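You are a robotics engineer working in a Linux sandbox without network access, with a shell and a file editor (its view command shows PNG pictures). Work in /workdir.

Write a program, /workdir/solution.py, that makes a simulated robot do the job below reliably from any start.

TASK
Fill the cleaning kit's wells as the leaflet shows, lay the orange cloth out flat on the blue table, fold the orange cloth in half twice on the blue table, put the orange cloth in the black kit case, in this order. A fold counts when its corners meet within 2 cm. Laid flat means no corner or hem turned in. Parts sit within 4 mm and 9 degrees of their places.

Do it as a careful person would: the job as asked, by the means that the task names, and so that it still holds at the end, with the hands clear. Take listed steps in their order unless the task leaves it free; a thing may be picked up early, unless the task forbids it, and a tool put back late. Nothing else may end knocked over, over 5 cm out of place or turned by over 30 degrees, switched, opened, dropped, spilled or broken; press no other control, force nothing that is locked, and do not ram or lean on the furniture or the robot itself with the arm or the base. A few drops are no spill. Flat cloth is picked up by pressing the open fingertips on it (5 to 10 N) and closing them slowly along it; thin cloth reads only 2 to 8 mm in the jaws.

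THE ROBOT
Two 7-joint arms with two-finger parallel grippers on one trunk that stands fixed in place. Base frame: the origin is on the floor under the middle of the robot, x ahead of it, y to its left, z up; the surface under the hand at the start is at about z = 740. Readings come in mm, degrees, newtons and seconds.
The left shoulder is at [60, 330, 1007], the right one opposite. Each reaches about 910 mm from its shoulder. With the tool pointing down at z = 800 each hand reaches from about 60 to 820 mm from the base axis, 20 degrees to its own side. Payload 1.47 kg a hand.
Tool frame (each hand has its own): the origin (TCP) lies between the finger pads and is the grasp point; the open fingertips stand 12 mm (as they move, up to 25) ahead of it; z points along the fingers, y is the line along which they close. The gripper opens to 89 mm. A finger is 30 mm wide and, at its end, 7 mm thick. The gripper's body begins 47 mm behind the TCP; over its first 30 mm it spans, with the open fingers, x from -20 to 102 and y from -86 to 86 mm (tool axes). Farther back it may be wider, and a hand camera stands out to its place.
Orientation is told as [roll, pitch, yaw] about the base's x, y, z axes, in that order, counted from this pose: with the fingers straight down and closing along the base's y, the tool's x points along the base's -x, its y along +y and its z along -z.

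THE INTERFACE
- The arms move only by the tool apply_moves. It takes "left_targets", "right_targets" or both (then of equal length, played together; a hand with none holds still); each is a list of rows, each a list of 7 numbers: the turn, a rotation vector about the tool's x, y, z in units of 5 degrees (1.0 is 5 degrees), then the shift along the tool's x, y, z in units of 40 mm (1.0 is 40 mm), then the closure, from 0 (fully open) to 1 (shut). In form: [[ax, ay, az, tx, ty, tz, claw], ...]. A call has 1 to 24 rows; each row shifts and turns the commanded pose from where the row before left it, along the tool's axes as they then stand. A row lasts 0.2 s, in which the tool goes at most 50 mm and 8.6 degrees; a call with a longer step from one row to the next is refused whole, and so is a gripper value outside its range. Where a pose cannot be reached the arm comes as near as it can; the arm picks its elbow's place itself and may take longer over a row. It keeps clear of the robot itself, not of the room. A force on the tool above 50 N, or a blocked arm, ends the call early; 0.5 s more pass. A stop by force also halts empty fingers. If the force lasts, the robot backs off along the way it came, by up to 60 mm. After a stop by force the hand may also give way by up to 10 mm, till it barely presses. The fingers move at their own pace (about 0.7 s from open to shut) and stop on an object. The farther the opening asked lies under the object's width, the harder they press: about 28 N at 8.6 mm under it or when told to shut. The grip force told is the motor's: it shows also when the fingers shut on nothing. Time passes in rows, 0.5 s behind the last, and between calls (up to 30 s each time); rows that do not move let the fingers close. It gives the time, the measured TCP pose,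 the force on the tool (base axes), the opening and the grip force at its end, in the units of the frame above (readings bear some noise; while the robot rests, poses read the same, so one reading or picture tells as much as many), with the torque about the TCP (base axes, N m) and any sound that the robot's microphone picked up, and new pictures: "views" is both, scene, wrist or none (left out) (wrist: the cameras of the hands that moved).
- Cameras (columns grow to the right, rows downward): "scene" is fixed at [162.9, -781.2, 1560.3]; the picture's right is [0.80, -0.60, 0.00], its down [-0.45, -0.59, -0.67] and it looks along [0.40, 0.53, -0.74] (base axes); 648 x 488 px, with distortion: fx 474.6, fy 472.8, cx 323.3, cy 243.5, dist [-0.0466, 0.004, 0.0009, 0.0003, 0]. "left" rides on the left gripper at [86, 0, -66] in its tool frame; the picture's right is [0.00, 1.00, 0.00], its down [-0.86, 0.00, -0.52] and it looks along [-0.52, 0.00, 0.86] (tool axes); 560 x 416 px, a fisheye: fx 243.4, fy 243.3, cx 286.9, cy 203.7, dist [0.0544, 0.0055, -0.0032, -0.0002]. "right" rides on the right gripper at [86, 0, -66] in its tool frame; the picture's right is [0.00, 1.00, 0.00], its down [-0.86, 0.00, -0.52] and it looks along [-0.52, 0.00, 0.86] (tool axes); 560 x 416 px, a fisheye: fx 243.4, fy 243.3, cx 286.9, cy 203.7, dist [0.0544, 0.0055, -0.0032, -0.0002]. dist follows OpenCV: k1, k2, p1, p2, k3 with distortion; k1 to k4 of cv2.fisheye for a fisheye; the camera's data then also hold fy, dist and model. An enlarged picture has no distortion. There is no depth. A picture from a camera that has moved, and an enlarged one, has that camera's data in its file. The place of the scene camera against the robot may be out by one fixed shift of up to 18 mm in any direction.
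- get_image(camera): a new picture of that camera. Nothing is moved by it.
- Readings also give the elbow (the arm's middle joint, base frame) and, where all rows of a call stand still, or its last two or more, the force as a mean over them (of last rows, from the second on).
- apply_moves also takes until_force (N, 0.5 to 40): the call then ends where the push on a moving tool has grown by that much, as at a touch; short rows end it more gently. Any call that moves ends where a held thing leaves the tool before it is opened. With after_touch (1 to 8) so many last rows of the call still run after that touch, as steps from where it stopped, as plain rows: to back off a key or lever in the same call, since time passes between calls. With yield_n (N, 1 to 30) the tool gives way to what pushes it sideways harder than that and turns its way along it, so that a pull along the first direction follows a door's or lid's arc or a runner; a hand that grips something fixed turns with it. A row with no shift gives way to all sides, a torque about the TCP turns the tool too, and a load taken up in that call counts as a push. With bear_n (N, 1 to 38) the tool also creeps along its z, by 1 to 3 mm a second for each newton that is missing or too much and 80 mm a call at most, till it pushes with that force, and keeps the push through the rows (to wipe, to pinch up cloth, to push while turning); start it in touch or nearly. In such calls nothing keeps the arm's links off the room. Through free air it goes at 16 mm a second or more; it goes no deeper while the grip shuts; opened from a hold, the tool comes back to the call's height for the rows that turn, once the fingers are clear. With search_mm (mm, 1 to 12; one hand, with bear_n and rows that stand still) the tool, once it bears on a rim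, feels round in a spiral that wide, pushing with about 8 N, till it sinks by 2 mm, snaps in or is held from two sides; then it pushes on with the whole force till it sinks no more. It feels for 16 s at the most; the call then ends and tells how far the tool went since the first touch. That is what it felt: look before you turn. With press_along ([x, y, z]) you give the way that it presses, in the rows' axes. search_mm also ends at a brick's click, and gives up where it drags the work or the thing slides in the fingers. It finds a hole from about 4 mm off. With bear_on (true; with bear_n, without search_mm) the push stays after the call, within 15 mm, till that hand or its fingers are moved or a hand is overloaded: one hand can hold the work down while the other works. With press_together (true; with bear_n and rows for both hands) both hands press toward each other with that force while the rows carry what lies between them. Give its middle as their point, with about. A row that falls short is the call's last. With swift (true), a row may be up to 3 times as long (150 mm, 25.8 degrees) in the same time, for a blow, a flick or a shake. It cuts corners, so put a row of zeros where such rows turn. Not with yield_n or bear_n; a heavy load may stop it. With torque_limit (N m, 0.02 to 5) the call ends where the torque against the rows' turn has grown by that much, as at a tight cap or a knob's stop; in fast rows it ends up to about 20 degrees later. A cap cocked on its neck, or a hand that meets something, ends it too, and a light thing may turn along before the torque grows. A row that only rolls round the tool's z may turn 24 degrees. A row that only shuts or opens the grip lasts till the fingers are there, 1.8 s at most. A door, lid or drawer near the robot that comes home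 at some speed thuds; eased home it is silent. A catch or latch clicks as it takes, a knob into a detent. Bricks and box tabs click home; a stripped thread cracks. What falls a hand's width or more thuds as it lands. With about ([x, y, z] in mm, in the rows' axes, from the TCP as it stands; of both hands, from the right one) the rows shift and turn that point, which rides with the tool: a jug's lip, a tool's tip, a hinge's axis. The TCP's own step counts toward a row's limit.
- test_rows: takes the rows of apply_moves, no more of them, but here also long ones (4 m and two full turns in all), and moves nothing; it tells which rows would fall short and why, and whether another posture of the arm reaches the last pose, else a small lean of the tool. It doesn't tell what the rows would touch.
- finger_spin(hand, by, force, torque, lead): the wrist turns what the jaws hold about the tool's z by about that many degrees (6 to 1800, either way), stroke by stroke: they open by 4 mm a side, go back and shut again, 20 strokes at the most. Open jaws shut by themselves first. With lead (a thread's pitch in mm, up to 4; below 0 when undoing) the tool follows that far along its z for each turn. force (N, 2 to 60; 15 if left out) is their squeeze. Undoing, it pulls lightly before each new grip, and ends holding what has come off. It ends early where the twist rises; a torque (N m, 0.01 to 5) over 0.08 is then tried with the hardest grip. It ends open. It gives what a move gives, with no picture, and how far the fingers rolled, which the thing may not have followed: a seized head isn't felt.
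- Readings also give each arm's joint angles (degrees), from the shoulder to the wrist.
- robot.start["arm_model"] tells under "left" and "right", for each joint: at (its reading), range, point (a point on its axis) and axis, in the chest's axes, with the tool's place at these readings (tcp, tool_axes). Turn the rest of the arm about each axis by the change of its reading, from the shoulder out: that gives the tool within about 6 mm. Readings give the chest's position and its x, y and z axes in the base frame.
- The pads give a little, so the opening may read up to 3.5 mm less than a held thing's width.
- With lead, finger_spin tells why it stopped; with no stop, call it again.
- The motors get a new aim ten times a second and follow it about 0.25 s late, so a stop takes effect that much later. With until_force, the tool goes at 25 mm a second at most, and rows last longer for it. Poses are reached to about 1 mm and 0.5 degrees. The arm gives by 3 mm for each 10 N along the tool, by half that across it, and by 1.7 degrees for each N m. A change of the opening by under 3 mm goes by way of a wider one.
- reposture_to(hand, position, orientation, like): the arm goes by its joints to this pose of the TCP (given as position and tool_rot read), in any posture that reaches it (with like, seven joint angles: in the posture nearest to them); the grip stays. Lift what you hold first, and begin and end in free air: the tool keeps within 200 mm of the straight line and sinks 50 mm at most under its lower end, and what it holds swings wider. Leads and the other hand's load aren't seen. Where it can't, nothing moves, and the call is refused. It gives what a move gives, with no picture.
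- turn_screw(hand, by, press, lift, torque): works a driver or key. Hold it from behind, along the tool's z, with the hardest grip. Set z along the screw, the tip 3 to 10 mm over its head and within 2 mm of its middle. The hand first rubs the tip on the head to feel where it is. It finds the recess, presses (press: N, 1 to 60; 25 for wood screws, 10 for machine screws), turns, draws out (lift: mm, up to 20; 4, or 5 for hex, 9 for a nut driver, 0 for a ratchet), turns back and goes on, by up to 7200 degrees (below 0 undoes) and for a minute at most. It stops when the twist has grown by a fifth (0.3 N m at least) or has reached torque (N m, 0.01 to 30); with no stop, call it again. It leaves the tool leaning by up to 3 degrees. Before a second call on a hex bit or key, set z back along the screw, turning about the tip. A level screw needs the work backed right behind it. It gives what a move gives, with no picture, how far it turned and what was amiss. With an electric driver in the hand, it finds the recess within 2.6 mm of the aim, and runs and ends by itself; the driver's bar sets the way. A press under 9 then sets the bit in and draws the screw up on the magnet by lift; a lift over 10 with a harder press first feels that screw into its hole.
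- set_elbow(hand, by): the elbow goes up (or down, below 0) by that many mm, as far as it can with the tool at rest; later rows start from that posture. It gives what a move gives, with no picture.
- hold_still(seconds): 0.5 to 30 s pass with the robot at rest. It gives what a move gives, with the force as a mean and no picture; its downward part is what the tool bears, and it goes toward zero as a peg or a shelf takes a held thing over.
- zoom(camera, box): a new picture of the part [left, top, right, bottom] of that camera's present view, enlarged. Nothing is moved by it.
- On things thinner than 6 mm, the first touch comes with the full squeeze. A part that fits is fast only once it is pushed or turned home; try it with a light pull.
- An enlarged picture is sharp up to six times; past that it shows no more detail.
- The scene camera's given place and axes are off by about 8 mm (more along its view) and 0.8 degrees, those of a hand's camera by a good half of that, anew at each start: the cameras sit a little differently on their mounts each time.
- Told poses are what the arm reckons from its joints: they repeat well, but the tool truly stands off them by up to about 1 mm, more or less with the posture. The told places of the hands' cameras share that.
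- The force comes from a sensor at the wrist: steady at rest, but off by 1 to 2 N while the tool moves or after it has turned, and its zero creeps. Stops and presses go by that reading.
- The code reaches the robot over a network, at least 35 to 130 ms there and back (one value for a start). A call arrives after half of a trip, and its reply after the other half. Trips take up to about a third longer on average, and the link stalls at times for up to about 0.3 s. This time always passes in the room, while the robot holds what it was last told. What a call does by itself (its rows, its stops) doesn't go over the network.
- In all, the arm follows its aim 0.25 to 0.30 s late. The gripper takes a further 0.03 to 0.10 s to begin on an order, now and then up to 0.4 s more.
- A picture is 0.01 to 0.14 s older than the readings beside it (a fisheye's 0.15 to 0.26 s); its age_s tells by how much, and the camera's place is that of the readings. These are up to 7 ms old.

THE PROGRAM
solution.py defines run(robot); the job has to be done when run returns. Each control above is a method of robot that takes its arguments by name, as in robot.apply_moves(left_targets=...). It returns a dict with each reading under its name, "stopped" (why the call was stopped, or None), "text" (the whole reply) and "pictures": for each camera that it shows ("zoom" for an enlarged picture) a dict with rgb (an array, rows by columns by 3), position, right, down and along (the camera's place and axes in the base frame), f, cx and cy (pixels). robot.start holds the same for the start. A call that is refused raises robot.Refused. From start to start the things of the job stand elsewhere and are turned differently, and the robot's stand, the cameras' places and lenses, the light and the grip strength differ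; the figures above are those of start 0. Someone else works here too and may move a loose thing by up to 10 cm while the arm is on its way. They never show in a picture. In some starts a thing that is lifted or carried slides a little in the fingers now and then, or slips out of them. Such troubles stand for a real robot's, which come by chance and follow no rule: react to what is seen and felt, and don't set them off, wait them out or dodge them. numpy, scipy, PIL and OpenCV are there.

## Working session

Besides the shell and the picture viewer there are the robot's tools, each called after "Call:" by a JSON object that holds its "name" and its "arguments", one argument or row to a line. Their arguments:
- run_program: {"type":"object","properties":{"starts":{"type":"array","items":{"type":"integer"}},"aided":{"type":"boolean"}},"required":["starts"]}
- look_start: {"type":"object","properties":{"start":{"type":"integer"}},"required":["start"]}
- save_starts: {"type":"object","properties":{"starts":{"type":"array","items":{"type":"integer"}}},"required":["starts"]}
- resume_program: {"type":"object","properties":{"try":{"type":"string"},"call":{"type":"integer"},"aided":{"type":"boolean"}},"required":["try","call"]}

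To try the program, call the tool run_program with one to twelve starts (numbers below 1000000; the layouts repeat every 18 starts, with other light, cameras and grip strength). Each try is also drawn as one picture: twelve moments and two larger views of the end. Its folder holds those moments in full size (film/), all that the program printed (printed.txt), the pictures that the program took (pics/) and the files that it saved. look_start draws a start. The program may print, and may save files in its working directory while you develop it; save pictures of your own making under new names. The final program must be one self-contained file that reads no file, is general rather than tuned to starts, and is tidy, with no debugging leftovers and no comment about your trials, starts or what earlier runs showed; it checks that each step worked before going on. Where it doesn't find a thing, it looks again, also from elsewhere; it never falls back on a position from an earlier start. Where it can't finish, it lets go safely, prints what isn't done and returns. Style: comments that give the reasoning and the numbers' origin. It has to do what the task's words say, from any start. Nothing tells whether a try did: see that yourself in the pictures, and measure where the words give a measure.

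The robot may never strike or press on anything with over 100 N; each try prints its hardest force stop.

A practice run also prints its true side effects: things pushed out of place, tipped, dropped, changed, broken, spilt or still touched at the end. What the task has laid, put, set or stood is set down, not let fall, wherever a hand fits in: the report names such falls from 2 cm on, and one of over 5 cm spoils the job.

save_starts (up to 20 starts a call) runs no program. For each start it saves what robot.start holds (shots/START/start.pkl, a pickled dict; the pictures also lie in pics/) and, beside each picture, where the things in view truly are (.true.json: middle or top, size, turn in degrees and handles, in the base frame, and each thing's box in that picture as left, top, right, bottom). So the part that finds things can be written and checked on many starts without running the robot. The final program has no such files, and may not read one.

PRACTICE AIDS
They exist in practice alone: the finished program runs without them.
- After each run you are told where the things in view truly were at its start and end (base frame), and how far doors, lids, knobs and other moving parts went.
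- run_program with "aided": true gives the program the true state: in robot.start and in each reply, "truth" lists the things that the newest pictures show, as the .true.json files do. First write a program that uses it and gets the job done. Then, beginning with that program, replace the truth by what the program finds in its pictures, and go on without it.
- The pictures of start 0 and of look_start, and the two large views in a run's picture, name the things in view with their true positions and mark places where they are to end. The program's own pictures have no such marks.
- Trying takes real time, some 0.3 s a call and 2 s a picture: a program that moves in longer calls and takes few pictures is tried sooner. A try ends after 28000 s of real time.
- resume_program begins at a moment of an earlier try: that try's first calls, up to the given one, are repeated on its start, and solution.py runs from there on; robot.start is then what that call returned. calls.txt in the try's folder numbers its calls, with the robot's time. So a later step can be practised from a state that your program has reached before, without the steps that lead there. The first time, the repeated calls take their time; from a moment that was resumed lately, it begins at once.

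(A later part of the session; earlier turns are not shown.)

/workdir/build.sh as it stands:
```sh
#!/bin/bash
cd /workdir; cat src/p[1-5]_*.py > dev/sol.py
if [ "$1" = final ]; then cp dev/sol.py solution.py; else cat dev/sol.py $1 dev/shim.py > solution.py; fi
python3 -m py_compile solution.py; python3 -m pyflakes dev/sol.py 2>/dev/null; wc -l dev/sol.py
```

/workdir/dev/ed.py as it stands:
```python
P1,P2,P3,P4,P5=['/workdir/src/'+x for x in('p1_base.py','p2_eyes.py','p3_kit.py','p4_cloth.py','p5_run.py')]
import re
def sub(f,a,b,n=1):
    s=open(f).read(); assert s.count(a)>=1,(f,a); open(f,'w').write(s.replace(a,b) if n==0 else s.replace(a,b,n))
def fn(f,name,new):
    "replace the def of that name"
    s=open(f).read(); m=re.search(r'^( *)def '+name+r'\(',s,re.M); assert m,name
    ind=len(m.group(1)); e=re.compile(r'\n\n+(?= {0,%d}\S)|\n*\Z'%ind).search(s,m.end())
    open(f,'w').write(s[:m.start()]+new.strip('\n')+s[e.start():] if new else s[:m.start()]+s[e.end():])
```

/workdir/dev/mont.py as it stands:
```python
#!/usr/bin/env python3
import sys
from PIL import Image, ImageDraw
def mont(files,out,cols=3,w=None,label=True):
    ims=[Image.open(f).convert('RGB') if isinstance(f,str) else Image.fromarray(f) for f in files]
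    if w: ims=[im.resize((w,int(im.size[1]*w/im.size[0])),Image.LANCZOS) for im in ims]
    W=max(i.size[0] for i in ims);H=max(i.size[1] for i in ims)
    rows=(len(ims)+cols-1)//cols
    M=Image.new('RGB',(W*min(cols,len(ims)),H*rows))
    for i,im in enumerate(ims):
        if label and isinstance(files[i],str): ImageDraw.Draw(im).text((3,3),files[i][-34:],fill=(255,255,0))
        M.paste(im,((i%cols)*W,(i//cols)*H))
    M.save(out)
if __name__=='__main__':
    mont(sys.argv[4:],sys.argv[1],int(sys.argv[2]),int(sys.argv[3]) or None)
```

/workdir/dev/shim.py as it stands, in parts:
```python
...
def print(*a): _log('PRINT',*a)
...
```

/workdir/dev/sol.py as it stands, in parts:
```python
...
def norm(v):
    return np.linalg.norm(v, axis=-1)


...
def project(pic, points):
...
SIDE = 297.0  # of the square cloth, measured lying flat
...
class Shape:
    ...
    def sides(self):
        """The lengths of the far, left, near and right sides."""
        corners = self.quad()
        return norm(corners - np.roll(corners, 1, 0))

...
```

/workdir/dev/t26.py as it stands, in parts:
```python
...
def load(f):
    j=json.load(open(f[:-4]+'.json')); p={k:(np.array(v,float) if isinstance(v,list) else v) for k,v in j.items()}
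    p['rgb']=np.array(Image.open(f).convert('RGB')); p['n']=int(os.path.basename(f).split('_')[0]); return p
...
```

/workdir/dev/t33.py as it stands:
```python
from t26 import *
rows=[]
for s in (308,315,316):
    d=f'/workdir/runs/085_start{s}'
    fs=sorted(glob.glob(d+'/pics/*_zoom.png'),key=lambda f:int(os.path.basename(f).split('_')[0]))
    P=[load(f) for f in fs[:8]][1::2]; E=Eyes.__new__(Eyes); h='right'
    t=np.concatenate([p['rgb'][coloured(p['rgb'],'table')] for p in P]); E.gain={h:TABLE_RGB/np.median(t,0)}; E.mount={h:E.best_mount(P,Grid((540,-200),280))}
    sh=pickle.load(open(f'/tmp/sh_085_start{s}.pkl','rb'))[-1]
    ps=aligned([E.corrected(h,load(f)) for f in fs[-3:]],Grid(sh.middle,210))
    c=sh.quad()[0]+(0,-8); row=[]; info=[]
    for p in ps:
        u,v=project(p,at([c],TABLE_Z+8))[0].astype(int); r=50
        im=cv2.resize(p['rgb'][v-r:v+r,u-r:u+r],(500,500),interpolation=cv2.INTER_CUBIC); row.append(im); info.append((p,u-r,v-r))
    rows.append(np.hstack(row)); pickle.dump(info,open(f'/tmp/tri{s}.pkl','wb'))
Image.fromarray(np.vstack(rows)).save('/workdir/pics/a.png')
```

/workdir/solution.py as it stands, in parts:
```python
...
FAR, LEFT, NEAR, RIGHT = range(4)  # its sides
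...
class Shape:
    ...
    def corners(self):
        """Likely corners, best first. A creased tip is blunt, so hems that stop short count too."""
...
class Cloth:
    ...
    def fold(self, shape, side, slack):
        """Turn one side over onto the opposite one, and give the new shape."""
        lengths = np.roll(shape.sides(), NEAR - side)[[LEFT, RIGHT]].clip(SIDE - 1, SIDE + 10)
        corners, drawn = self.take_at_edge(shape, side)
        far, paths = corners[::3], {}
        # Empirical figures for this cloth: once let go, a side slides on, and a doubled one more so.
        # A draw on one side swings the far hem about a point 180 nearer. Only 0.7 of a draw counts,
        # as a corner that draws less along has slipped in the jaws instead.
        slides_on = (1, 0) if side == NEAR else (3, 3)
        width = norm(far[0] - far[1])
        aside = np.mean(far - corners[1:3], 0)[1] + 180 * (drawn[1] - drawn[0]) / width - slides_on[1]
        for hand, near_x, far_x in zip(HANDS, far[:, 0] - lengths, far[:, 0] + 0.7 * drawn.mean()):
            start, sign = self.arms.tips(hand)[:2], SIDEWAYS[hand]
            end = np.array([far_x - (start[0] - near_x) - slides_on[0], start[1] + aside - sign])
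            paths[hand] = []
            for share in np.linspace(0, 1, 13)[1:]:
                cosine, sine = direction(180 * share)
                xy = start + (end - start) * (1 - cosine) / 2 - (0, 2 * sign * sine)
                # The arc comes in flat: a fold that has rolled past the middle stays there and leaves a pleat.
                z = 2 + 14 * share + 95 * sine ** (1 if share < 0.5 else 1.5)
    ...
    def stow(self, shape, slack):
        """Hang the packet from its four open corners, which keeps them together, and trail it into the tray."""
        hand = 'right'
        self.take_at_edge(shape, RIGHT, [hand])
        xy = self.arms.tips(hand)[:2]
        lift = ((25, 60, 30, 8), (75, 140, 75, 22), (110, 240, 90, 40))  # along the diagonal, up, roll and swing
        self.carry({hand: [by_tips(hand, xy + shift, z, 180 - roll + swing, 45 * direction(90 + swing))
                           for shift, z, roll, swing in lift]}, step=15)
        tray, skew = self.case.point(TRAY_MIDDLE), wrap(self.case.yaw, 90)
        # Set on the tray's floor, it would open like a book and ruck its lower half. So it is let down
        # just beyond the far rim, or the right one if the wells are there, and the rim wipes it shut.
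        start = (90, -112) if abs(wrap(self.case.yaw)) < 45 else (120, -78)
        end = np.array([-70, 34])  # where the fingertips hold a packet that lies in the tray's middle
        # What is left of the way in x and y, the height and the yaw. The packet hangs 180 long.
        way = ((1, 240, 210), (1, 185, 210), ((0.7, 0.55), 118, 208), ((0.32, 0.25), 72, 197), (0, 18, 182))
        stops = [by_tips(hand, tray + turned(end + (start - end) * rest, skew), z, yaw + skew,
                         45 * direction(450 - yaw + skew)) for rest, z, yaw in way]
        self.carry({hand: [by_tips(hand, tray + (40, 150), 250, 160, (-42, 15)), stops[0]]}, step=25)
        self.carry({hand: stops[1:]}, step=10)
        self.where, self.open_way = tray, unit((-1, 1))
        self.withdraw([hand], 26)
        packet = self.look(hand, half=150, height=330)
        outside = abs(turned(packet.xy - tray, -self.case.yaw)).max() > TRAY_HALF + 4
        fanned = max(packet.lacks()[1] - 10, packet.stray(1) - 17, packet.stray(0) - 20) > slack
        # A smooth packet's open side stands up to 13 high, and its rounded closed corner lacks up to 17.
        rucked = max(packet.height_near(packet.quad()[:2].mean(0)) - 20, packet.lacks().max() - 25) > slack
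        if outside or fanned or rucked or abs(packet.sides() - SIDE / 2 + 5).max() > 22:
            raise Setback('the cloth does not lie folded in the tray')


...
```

View /workdir/pics/a.png

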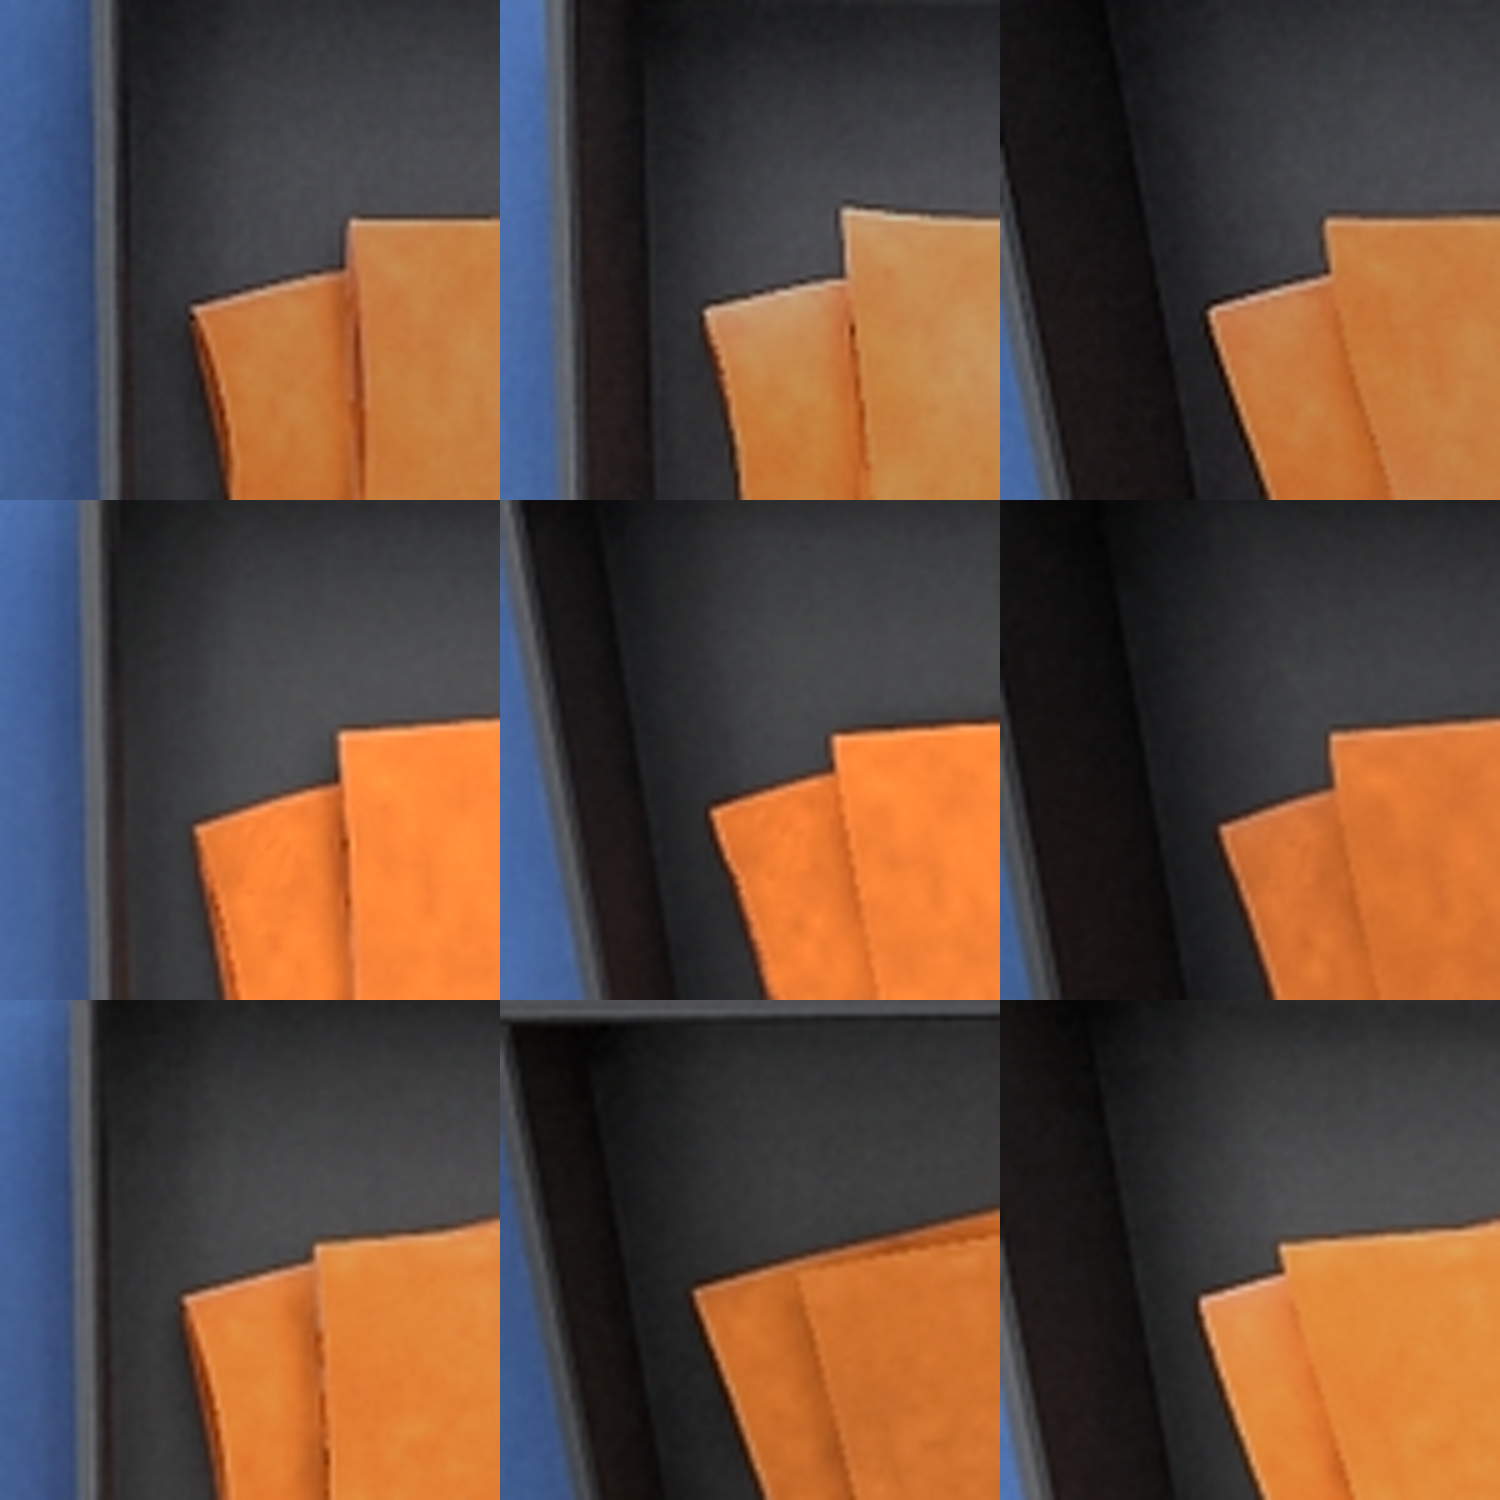

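```bash
cd /workdir/dev && python3 - <<'E'
from sol import *
import pickle
pts={308:([(192,308),(204,312),(209,313)],[(349,220),(342,207),(324,218)]),
315:([(194,329),(209,310),(219,328)],[(339,232),(332,236),(330,234)]),
316:([(183,297),(192,292),(199,299)],[(315,245),(298,272),(280,247)])}
for s,pair in pts.items():
    info=pickle.load(open(f'/tmp/tri{s}.pkl','rb')); X=[]
    for obs in pair:
        f=lambda x:np.concatenate([project(p,x[None])[0]-(np.array(o)/5+(u,v)) for (p,u,v),o in zip(info,obs)])
        r=least_squares(f,np.array([500.,-50,750])); X.append(r.x)
    d=X[1]-X[0]; print(s,d.round(1),'plan %.1f  3D %.1f'%(norm(d[:2]),norm(d)))
E
cd /workdir; cmp solution.py final_085.py && cmp solution.py runs/085_start317/solution.py && echo same; python3 -m pyflakes solution.py; grep -n "open(\|pickle\|truth\|start [0-9]" solution.py
```

```text
308 [  8.8 -19.2   5.9] plan 21.2  3D 22.0
315 [  9.9 -17.9   4.1] plan 20.4  3D 20.8
316 [  4.1 -16.2   9.1] plan 16.7  3D 19.0
same
python3.13: No module named pyflakes
```

```bash
cd /workdir; tail -15 runs/085_start315/calls.txt; for b in 058 067 071 072 085; do for d in runs/${b}_*; do tail -1 $d/calls.txt | awk '{printf "%d ", $2}'; done; echo; done; cat > dev/queue <<'E'
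t=[391.,-104.],p=[((120,-78),240,210),((120,-78),185,210),((63,-42),118,208),((-15,-14),72,197),((-62,8),42,188),((-70,34),18,182)]
E
./build.sh dev/e14.py; cd dev; python3 - <<'E'
from sol import *
import pickle,glob
near=dict(zip(range(306,318),[4,5,10,4.5,5,2.5,4,-3,7,8,7,6.5]))
fl=[]
for f in sorted(glob.glob('/tmp/sh_085*')):
    S=pickle.load(open(f,'rb')); Q=[s for s in S[:-1] if s.area/SIDE**2<0.35]; n=int(f[-7:-4])
    print(n,near[n],(Q[0].sides()-SIDE/2).round(1),Q[0].n,Q[-1].n)
    fl.append(f'runs/085_start{n}/pics/{Q[0].n:03d}_zoom.png')
open('/tmp/fl','w').write(' '.join(fl))
E
cd ..; python3 dev/mont.py pics/a.png 4 480 $(cat /tmp/fl)
```

```text
299 652.6 s apply_moves
300 652.6 s zoom
301 658.0 s apply_moves
302 663.4 s apply_moves
303 668.8 s apply_moves
304 671.8 s apply_moves
305 673.9 s apply_moves
306 676.7 s apply_moves
307 679.3 s apply_moves
308 679.4 s zoom
309 681.2 s apply_moves
310 681.2 s zoom
311 683.1 s apply_moves
312 683.1 s zoom
313 687.4 s apply_moves
776 508 1048 721 657 851 549 598 667 627 600 621 
819 1474 4417 753 738 1184 1042 860 806 777 745 3570 
850 744 755 746 722 694 666 753 932 688 768 1039 
796 741 729 754 767 737 767 840 1479 773 2444 750 
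1925 864 1041 688 694 3197 744 772 647 687 746 804 
1742 dev/sol.py
306 4 [ 5.4 -4.7  0.8 -0.9] 834 856
307 5 [ 1.8 -1.2  2.   0.3] 386 420
308 10 [ 2.1 -1.9  0.6  0.7] 479 501
309 4.5 [ 1.6 -1.3  2.1 -1.2] 316 337
310 5 [ 2.1 -2.4  1.   1.8] 304 325
311 2.5 [ 4.2 -0.6  2.4 -0.6] 1345 1366
312 4 [2.  0.9 0.6 0.2] 337 359
313 -3 [5.3 0.7 1.6 1.4] 345 367
314 7 [ 2.8 -2.8  1.9  1.4] 290 311
315 8 [ 2.3  0.9  1.5 -1.1] 312 332
316 7 [-0.7 -2.   1.  -1.8] 334 355
317 6.5 [3.  0.9 4.  3.2] 363 384
```

View /workdir/pics/a.png

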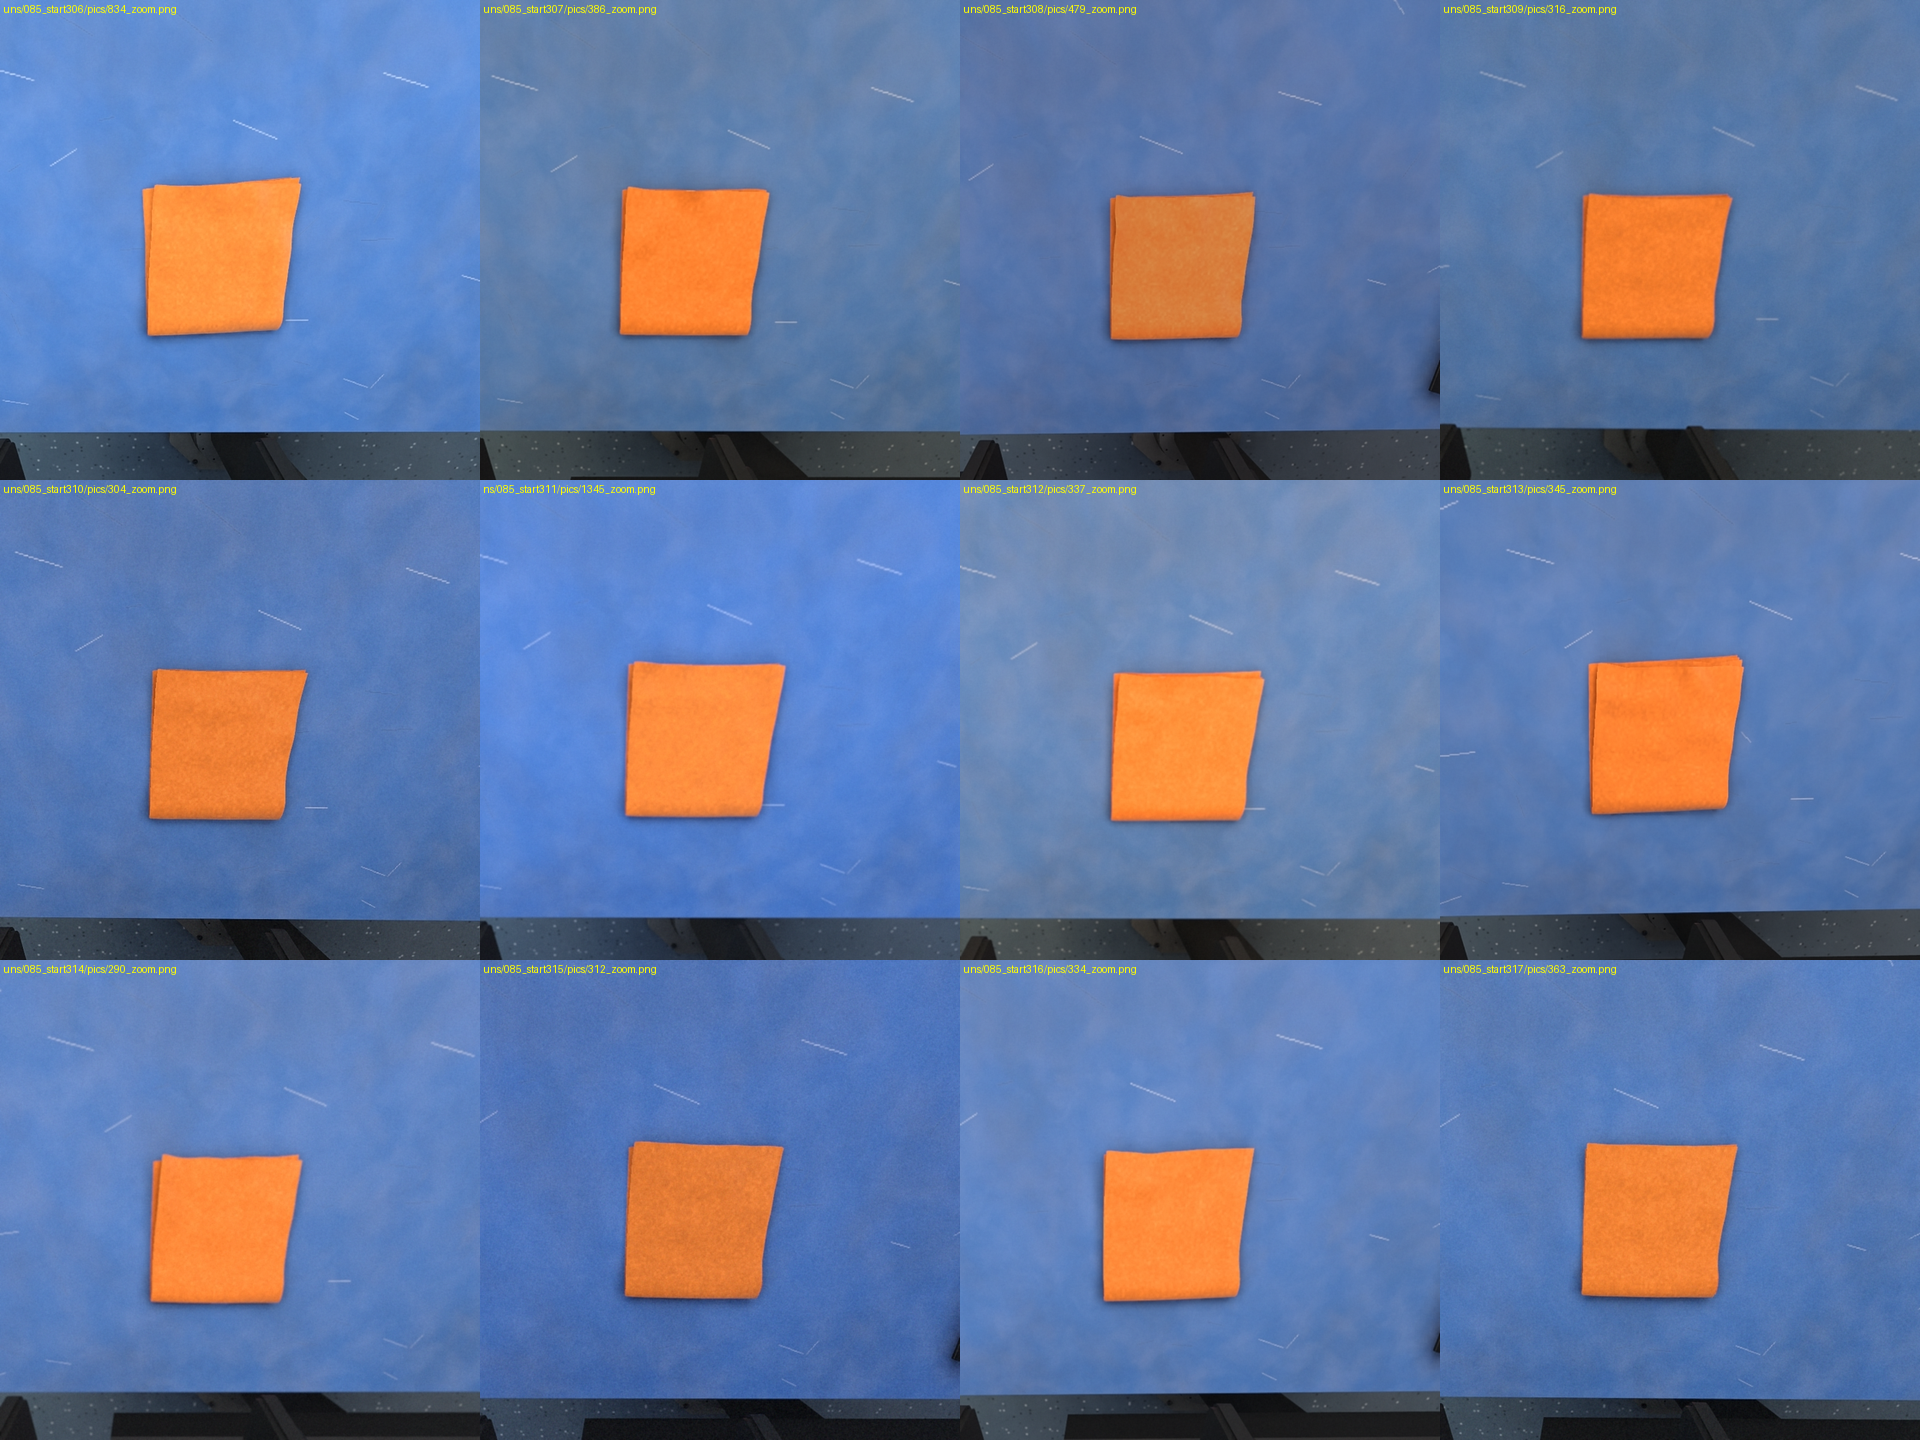

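Call:
{"name": "resume_program", "arguments": {
  "try": "085_start315",
  "call": 300
}}

```text
start 315: the program ran to its end; ended at 683 s after 23 calls; force stops 0; side effects: none; picture: runs/086_start315/film.png
truly, at the start (base frame, mm): solvent bottle middle [554.0, -192.0, 784.0], turned -25.0 degrees; swab tube middle [607.0, -64.0, 781.0], turned 113.0 degrees; reel cleaner middle [578.0, 102.0, 776.0], turned 12.0 degrees; orange cloth middle [485.0, 337.0, 759.0], its own corners [[421.0, 406.0, 751.0], [480.0, 346.0, 741.0], [425.0, 300.0, 745.0], [563.0, 425.0, 741.0]], 27% lying open; blue table top [580.0, 150.0, 740.0], turned -90.0 degrees; black kit case top [390.0, -104.0, 744.0], turned -90.0 degrees; black kit case middle [390.0, -140.0, 755.0], turned -90.0 degrees; leaflet middle [770.0, -97.0, 873.0], turned -96.0 degrees
truly, at the end (base frame, mm): solvent bottle middle [453.0, -242.0, 787.0], turned -89.0 degrees; swab tube middle [393.0, -242.0, 785.0], turned -90.0 degrees; reel cleaner middle [331.0, -243.0, 780.0], turned -91.0 degrees; orange cloth middle [386.0, -104.0, 748.0], its own corners [[318.0, -28.0, 745.0], [318.0, -37.0, 750.0], [321.0, -32.0, 748.0], [316.0, -28.0, 746.0]], 27% lying open; blue table top [580.0, 150.0, 740.0], turned -90.0 degrees; black kit case top [390.0, -104.0, 744.0], turned -90.0 degrees; black kit case middle [390.0, -140.0, 755.0], turned -90.0 degrees; leaflet middle [770.0, -97.0, 873.0], turned -96.0 degrees
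```

```bash
cd /workdir && dev/M 1 6 3 560; cp pics/a.png pics/b.png
```

```text
VARIANT t=[391.,-104.],p=[((120,-78),240,210),((120,-78),185,210),((63,-42),118,208),((-15,-14),72,197),((-62,8),42,188),((-70,34),18,182)]
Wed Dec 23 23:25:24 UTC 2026
```

View /workdir/pics/b.png

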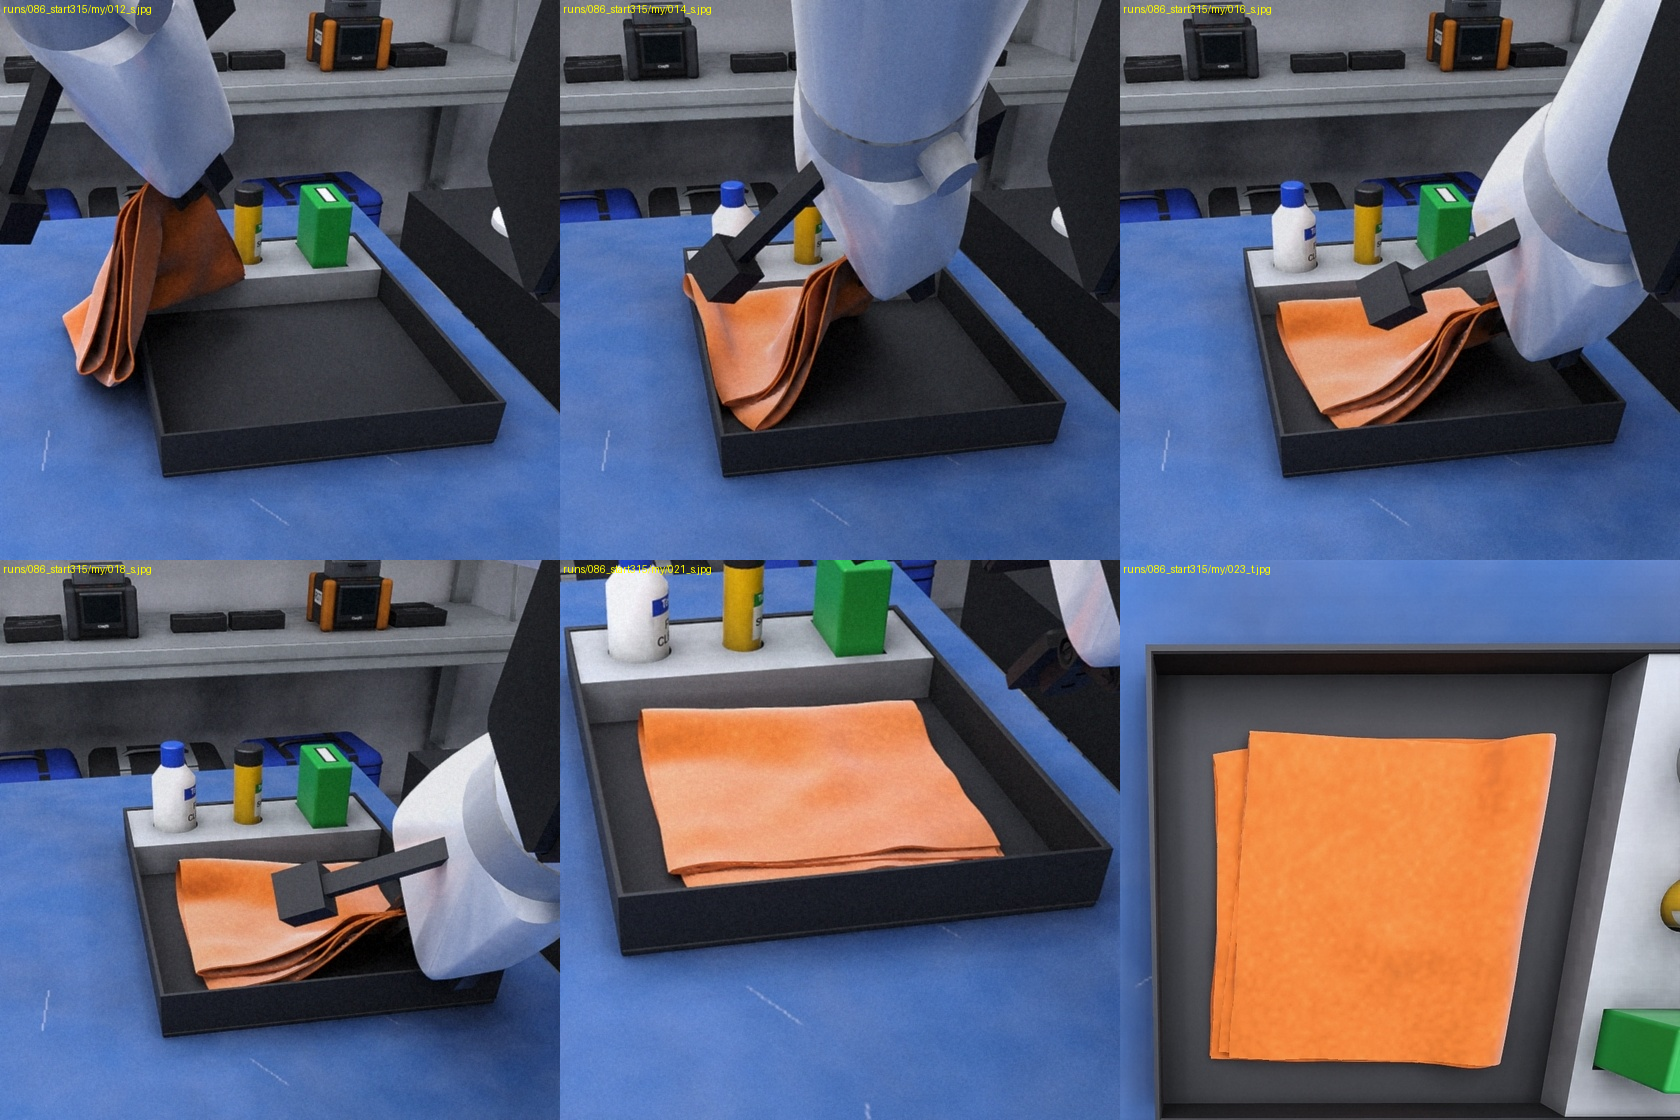

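```bash
cd /workdir && cat > dev/_e.py <<'E'
from ed import *
sub(P4,'''        width = norm(far[0] - far[1])
''','''        # Stowing turns the packet over, and its other half then ends some 12 short at the crease and 5 at the
        # corners. The second fold stops short by half of that, so that they meet either way up.
        short = (0, 0) if side == NEAR else (6, 2.5)
        width = norm(far[0] - far[1])
''')
sub(P4,"far[:, 0] + 0.7 * drawn.mean()):","far[:, 0] + 0.7 * drawn.mean() - short):")
sub(P4,"stands up to 13 high, and its rounded closed corner lacks up to 17.","stands up to 16 high, and a corner that is only bent lacks up to 17.")
E
(cd dev && python3 _e.py) && ./build.sh final && cp solution.py final_087.py && diff final_085.py final_087.py; awk 'length>120' solution.py
```

```text
1745 dev/sol.py
1638a1639,1641
>         # Stowing turns the packet over, and its other half then ends some 12 short at the crease and 5 at the
>         # corners. The second fold stops short by half of that, so that they meet either way up.
>         short = (0, 0) if side == NEAR else (6, 2.5)
1641c1644
<         for hand, near_x, far_x in zip(HANDS, far[:, 0] - lengths, far[:, 0] + 0.7 * drawn.mean()):
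---
>         for hand, near_x, far_x in zip(HANDS, far[:, 0] - lengths, far[:, 0] + 0.7 * drawn.mean() - short):
1693c1696
<         # A smooth packet's open side stands up to 13 high, and its rounded closed corner lacks up to 17.
---
>         # A smooth packet's open side stands up to 16 high, and a corner that is only bent lacks up to 17.
```

Call:
{"name": "run_program", "arguments": {
  "starts": [318,319,320,321,322,323,324,325,326,327]
}}

```text
start 318: the program ran to its end; ended at 737 s after 335 calls; force stops 0; side effects: none; picture: runs/087_start318/film.png
truly, at the start (base frame, mm): solvent bottle middle [794.0, -396.0, 784.0], turned -179.0 degrees; swab tube middle [676.0, -80.0, 781.0], turned 154.0 degrees; reel cleaner middle [739.0, -269.0, 776.0], turned -77.0 degrees; orange cloth middle [608.0, 244.0, 763.0], its own corners [[561.0, 323.0, 760.0], [554.0, 251.0, 743.0], [529.0, 212.0, 741.0], [677.0, 309.0, 741.0]], 21% lying open; blue table top [730.0, 50.0, 740.0], turned -90.0 degrees; black kit case top [540.0, -204.0, 744.0], turned -90.0 degrees
truly, at the end (base frame, mm): solvent bottle middle [604.0, -342.0, 787.0], turned -88.0 degrees; swab tube middle [544.0, -342.0, 785.0], turned -90.0 degrees; reel cleaner middle [482.0, -342.0, 780.0], turned -90.0 degrees; orange cloth middle [548.0, -201.0, 751.0], its own corners [[470.0, -140.0, 749.0], [468.0, -146.0, 753.0], [468.0, -139.0, 747.0], [473.0, -138.0, 748.0]], 24% lying open; blue table top [730.0, 50.0, 740.0], turned -90.0 degrees; black kit case top [541.0, -204.0, 744.0], turned -90.0 degrees; black kit case middle [541.0, -240.0, 755.0], turned -90.0 degrees
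all done

start 319: the program ran to its end; ended at 676 s after 305 calls; force stops 0; side effects: none; picture: runs/087_start319/film.png
truly, at the start (base frame, mm): solvent bottle middle [734.0, -360.0, 784.0], turned -19.0 degrees; swab tube middle [709.0, -275.0, 781.0], turned -146.0 degrees; reel cleaner middle [648.0, -148.0, 776.0], turned -14.0 degrees; orange cloth middle [532.0, 209.0, 759.0], its own corners [[461.0, 274.0, 749.0], [522.0, 207.0, 743.0], [490.0, 161.0, 756.0], [592.0, 310.0, 741.0]], 27% lying open; blue table top [680.0, 0.0, 740.0], turned -90.0 degrees; black kit case top [490.0, -254.0, 744.0], turned -90.0 degrees; black kit case middle [490.0, -290.0, 755.0], turned -90.0 degrees; leaflet middle [886.0, -291.0, 873.0], turned -89.0 degrees
truly, at the end (base frame, mm): solvent bottle middle [552.0, -393.0, 787.0], turned -89.0 degrees; swab tube middle [492.0, -392.0, 785.0], turned -90.0 degrees; reel cleaner middle [431.0, -393.0, 780.0], turned -90.0 degrees; orange cloth middle [489.0, -255.0, 748.0], its own corners [[411.0, -187.0, 745.0], [415.0, -193.0, 750.0], [421.0, -188.0, 748.0], [410.0, -188.0, 747.0]], 26% lying open; blue table top [680.0, 0.0, 740.0], turned -90.0 degrees; black kit case top [490.0, -254.0, 744.0], turned -90.0 degrees; black kit case middle [490.0, -290.0, 755.0], turned -90.0 degrees
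all done

start 320: the program ran to its end; ended at 972 s after 424 calls; force stops 0; side effects: none; picture: runs/087_start320/film.png
truly, at the start (base frame, mm): solvent bottle middle [670.0, -225.0, 784.0], turned 81.0 degrees; swab tube middle [745.0, -282.0, 781.0], turned 89.0 degrees; reel cleaner middle [709.0, -60.0, 776.0], turned 85.0 degrees; orange cloth middle [613.0, 298.0, 757.0], its own corners [[538.0, 363.0, 743.0], [600.0, 293.0, 741.0], [645.0, 152.0, 741.0], [683.0, 409.0, 741.0]], 36% lying open; blue table top [680.0, 50.0, 740.0], turned -90.0 degrees; black kit case top [490.0, -204.0, 744.0], turned -90.0 degrees
truly, at the end (base frame, mm): solvent bottle middle [553.0, -343.0, 787.0], turned -90.0 degrees; swab tube middle [493.0, -343.0, 785.0], turned -89.0 degrees; reel cleaner middle [430.0, -343.0, 780.0], turned -90.0 degrees; orange cloth middle [489.0, -202.0, 748.0], its own corners [[414.0, -136.0, 749.0], [417.0, -137.0, 750.0], [415.0, -141.0, 751.0], [412.0, -138.0, 745.0]], 25% lying open; blue table top [680.0, 50.0, 740.0], turned -90.0 degrees; black kit case top [490.0, -204.0, 744.0], turned -90.0 degrees; black kit case middle [490.0, -240.0, 755.0], turned -90.0 degrees
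folding the cloth: the corners do not meet
all done

start 321: the program ran to its end; ended at 753 s after 342 calls; force stops 0; side effects: none; picture: runs/087_start321/film.png
truly, at the start (base frame, mm): solvent bottle middle [651.0, -373.0, 784.0], turned -66.0 degrees; swab tube middle [660.0, -215.0, 781.0], turned 159.0 degrees; reel cleaner middle [512.0, -27.0, 776.0], turned 172.0 degrees; orange cloth middle [497.0, 243.0, 765.0], its own corners [[446.0, 314.0, 750.0], [461.0, 257.0, 741.0], [423.0, 211.0, 742.0], [597.0, 302.0, 741.0]], 22% lying open; blue table top [630.0, 50.0, 740.0], turned -90.0 degrees; black kit case top [440.0, -204.0, 744.0], turned -90.0 degrees; black kit case middle [440.0, -240.0, 755.0], turned -90.0 degrees
truly, at the end (base frame, mm): solvent bottle middle [502.0, -341.0, 787.0], turned -90.0 degrees; swab tube middle [442.0, -343.0, 785.0], turned -90.0 degrees; reel cleaner middle [380.0, -343.0, 780.0], turned -91.0 degrees; orange cloth middle [445.0, -198.0, 748.0], its own corners [[371.0, -135.0, 748.0], [369.0, -139.0, 757.0], [365.0, -135.0, 745.0], [368.0, -135.0, 747.0]], 26% lying open; blue table top [630.0, 50.0, 740.0], turned -90.0 degrees; black kit case top [440.0, -204.0, 744.0], turned -90.0 degrees; black kit case middle [440.0, -240.0, 755.0], turned -90.0 degrees
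all done

start 322: the program ran to its end; ended at 783 s after 345 calls; force stops 0; side effects: none; picture: runs/087_start322/film.png
truly, at the start (base frame, mm): solvent bottle middle [683.0, -159.0, 784.0], turned 16.0 degrees; swab tube middle [627.0, -227.0, 781.0], turned 78.0 degrees; reel cleaner middle [620.0, -50.0, 776.0], turned 174.0 degrees; orange cloth middle [487.0, 211.0, 762.0], its own corners [[408.0, 274.0, 751.0], [480.0, 207.0, 741.0], [445.0, 175.0, 771.0], [528.0, 314.0, 741.0]], 27% lying open; blue table top [630.0, 0.0, 740.0], turned -90.0 degrees; black kit case top [440.0, -254.0, 744.0], turned -90.0 degrees; black kit case middle [440.0, -290.0, 755.0], turned -90.0 degrees; leaflet middle [850.0, -186.0, 873.0], turned -93.0 degrees
truly, at the end (base frame, mm): solvent bottle middle [503.0, -393.0, 787.0], turned -91.0 degrees; swab tube middle [443.0, -392.0, 785.0], turned -88.0 degrees; reel cleaner middle [381.0, -393.0, 780.0], turned -90.0 degrees; orange cloth middle [439.0, -249.0, 748.0], its own corners [[366.0, -187.0, 748.0], [366.0, -191.0, 753.0], [357.0, -186.0, 745.0], [358.0, -187.0, 747.0]], 27% lying open; blue table top [630.0, 0.0, 740.0], turned -90.0 degrees; black kit case top [440.0, -254.0, 744.0], turned -90.0 degrees; black kit case middle [440.0, -290.0, 755.0], turned -90.0 degrees
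all done

start 323: the program ran to its end; ended at 751 s after 333 calls; force stops 0; side effects: none; picture: runs/087_start323/film.png
truly, at the start (base frame, mm): solvent bottle middle [636.0, -43.0, 784.0], turned 52.0 degrees; swab tube middle [583.0, -204.0, 781.0], turned 61.0 degrees; reel cleaner middle [641.0, -145.0, 776.0], turned -114.0 degrees; orange cloth middle [522.0, 184.0, 758.0], its own corners [[458.0, 257.0, 741.0], [483.0, 198.0, 741.0], [522.0, 52.0, 741.0], [607.0, 278.0, 741.0]], 34% lying open; blue table top [630.0, 0.0, 740.0], turned -90.0 degrees; black kit case top [440.0, -254.0, 744.0], turned -90.0 degrees; black kit case middle [440.0, -290.0, 755.0], turned -90.0 degrees; leaflet middle [791.0, -152.0, 873.0], turned -94.0 degrees
truly, at the end (base frame, mm): solvent bottle middle [503.0, -393.0, 787.0], turned -90.0 degrees; swab tube middle [442.0, -393.0, 785.0], turned -89.0 degrees; reel cleaner middle [380.0, -393.0, 780.0], turned -89.0 degrees; orange cloth middle [437.0, -250.0, 749.0], its own corners [[359.0, -192.0, 751.0], [361.0, -189.0, 745.0], [361.0, -188.0, 746.0], [364.0, -184.0, 749.0]], 26% lying open; blue table top [630.0, 0.0, 740.0], turned -90.0 degrees; black kit case top [440.0, -254.0, 744.0], turned -90.0 degrees; black kit case middle [440.0, -290.0, 755.0], turned -90.0 degrees
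all done

start 324: the program ran to its end; ended at 728 s after 330 calls; force stops 0; side effects: none; picture: runs/087_start324/film.png
truly, at the start (base frame, mm): solvent bottle middle [653.0, -310.0, 784.0], turned 165.0 degrees; swab tube middle [674.0, -152.0, 781.0], turned 86.0 degrees; reel cleaner middle [671.0, -207.0, 776.0], turned -148.0 degrees; orange cloth middle [622.0, 219.0, 757.0], its own corners [[572.0, 295.0, 746.0], [615.0, 216.0, 741.0], [558.0, 186.0, 757.0], [682.0, 321.0, 741.0]], 26% lying open; blue table top [680.0, 50.0, 740.0], turned -90.0 degrees; black kit case top [490.0, -204.0, 744.0], turned -90.0 degrees; black kit case middle [490.0, -240.0, 755.0], turned -90.0 degrees
truly, at the end (base frame, mm): solvent bottle middle [553.0, -341.0, 787.0], turned -92.0 degrees; swab tube middle [492.0, -343.0, 785.0], turned -88.0 degrees; reel cleaner middle [431.0, -342.0, 780.0], turned -90.0 degrees; orange cloth middle [490.0, -201.0, 749.0], its own corners [[411.0, -140.0, 745.0], [418.0, -140.0, 747.0], [409.0, -140.0, 749.0], [409.0, -144.0, 751.0]], 26% lying open; blue table top [680.0, 50.0, 740.0], turned -90.0 degrees; black kit case top [490.0, -204.0, 744.0], turned -90.0 degrees; black kit case middle [490.0, -240.0, 755.0], turned -90.0 degrees
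all done

start 325: the program ran to its end; ended at 1056 s after 478 calls; force stops 0; side effects: none; picture: runs/087_start325/film.png
truly, at the start (base frame, mm): solvent bottle middle [537.0, -41.0, 784.0], turned 46.0 degrees; swab tube middle [670.0, -228.0, 781.0], turned -96.0 degrees; reel cleaner middle [629.0, -166.0, 776.0], turned -54.0 degrees; orange cloth middle [458.0, 291.0, 760.0], its own corners [[374.0, 351.0, 745.0], [448.0, 292.0, 741.0], [411.0, 231.0, 757.0], [523.0, 401.0, 741.0]], 26% lying open; blue table top [630.0, 50.0, 740.0], turned -90.0 degrees; black kit case top [440.0, -204.0, 744.0], turned -90.0 degrees; black kit case middle [440.0, -240.0, 755.0], turned -90.0 degrees
truly, at the end (base frame, mm): solvent bottle middle [503.0, -341.0, 787.0], turned -90.0 degrees; swab tube middle [443.0, -343.0, 785.0], turned -83.0 degrees; reel cleaner middle [380.0, -342.0, 780.0], turned -90.0 degrees; orange cloth middle [436.0, -201.0, 748.0], its own corners [[361.0, -136.0, 746.0], [359.0, -139.0, 745.0], [363.0, -139.0, 751.0], [361.0, -135.0, 750.0]], 26% lying open; blue table top [630.0, 50.0, 740.0], turned -90.0 degrees; black kit case top [440.0, -204.0, 744.0], turned -90.0 degrees; black kit case middle [440.0, -240.0, 755.0], turned -90.0 degrees
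swab tube: stopped in row 2 (right hand): the held thing left the tool; the commanded pose is now the measured one
all done

start 326: the program ran to its end; ended at 723 s after 323 calls; force stops 0; side effects: none; picture: runs/087_start326/film.png
truly, at the start (base frame, mm): solvent bottle middle [680.0, -24.0, 784.0], turned 11.0 degrees; swab tube middle [710.0, -333.0, 781.0], turned -45.0 degrees; reel cleaner middle [627.0, -67.0, 776.0], turned 90.0 degrees; orange cloth middle [570.0, 230.0, 762.0], its own corners [[528.0, 309.0, 748.0], [550.0, 232.0, 742.0], [522.0, 230.0, 758.0], [668.0, 296.0, 741.0]], 24% lying open; blue table top [680.0, 100.0, 740.0], turned -90.0 degrees; black kit case top [490.0, -154.0, 744.0], turned -90.0 degrees
truly, at the end (base frame, mm): solvent bottle middle [550.0, -293.0, 787.0], turned -88.0 degrees; swab tube middle [490.0, -293.0, 785.0], turned -88.0 degrees; reel cleaner middle [429.0, -292.0, 780.0], turned -90.0 degrees; orange cloth middle [492.0, -150.0, 749.0], its own corners [[416.0, -84.0, 745.0], [418.0, -85.0, 749.0], [416.0, -88.0, 750.0], [413.0, -92.0, 750.0]], 26% lying open; blue table top [680.0, 100.0, 740.0], turned -90.0 degrees; black kit case top [490.0, -154.0, 744.0], turned -90.0 degrees; black kit case middle [489.0, -190.0, 755.0], turned -90.0 degrees
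all done

start 327: the program ran to its end; ended at 695 s after 320 calls; force stops 0; side effects: none; picture: runs/087_start327/film.png
truly, at the start (base frame, mm): solvent bottle middle [631.0, -355.0, 784.0], turned 75.0 degrees; swab tube middle [706.0, -317.0, 781.0], turned -6.0 degrees; reel cleaner middle [725.0, -165.0, 776.0], turned 62.0 degrees; orange cloth middle [508.0, 220.0, 761.0], its own corners [[413.0, 243.0, 752.0], [482.0, 205.0, 743.0], [539.0, 124.0, 784.0], [545.0, 347.0, 741.0]], 28% lying open; blue table top [680.0, 0.0, 740.0], turned -90.0 degrees; black kit case top [490.0, -254.0, 744.0], turned -90.0 degrees; black kit case middle [490.0, -290.0, 755.0], turned -90.0 degrees
truly, at the end (base frame, mm): solvent bottle middle [553.0, -391.0, 787.0], turned -87.0 degrees; swab tube middle [492.0, -391.0, 785.0], turned -90.0 degrees; reel cleaner middle [431.0, -393.0, 780.0], turned -90.0 degrees; orange cloth middle [491.0, -255.0, 748.0], its own corners [[414.0, -188.0, 745.0], [419.0, -192.0, 749.0], [422.0, -188.0, 748.0], [414.0, -187.0, 747.0]], 26% lying open; blue table top [680.0, 0.0, 740.0], turned -90.0 degrees; black kit case top [490.0, -254.0, 744.0], turned -90.0 degrees; black kit case middle [490.0, -290.0, 755.0], turned -90.0 degrees
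all done
```

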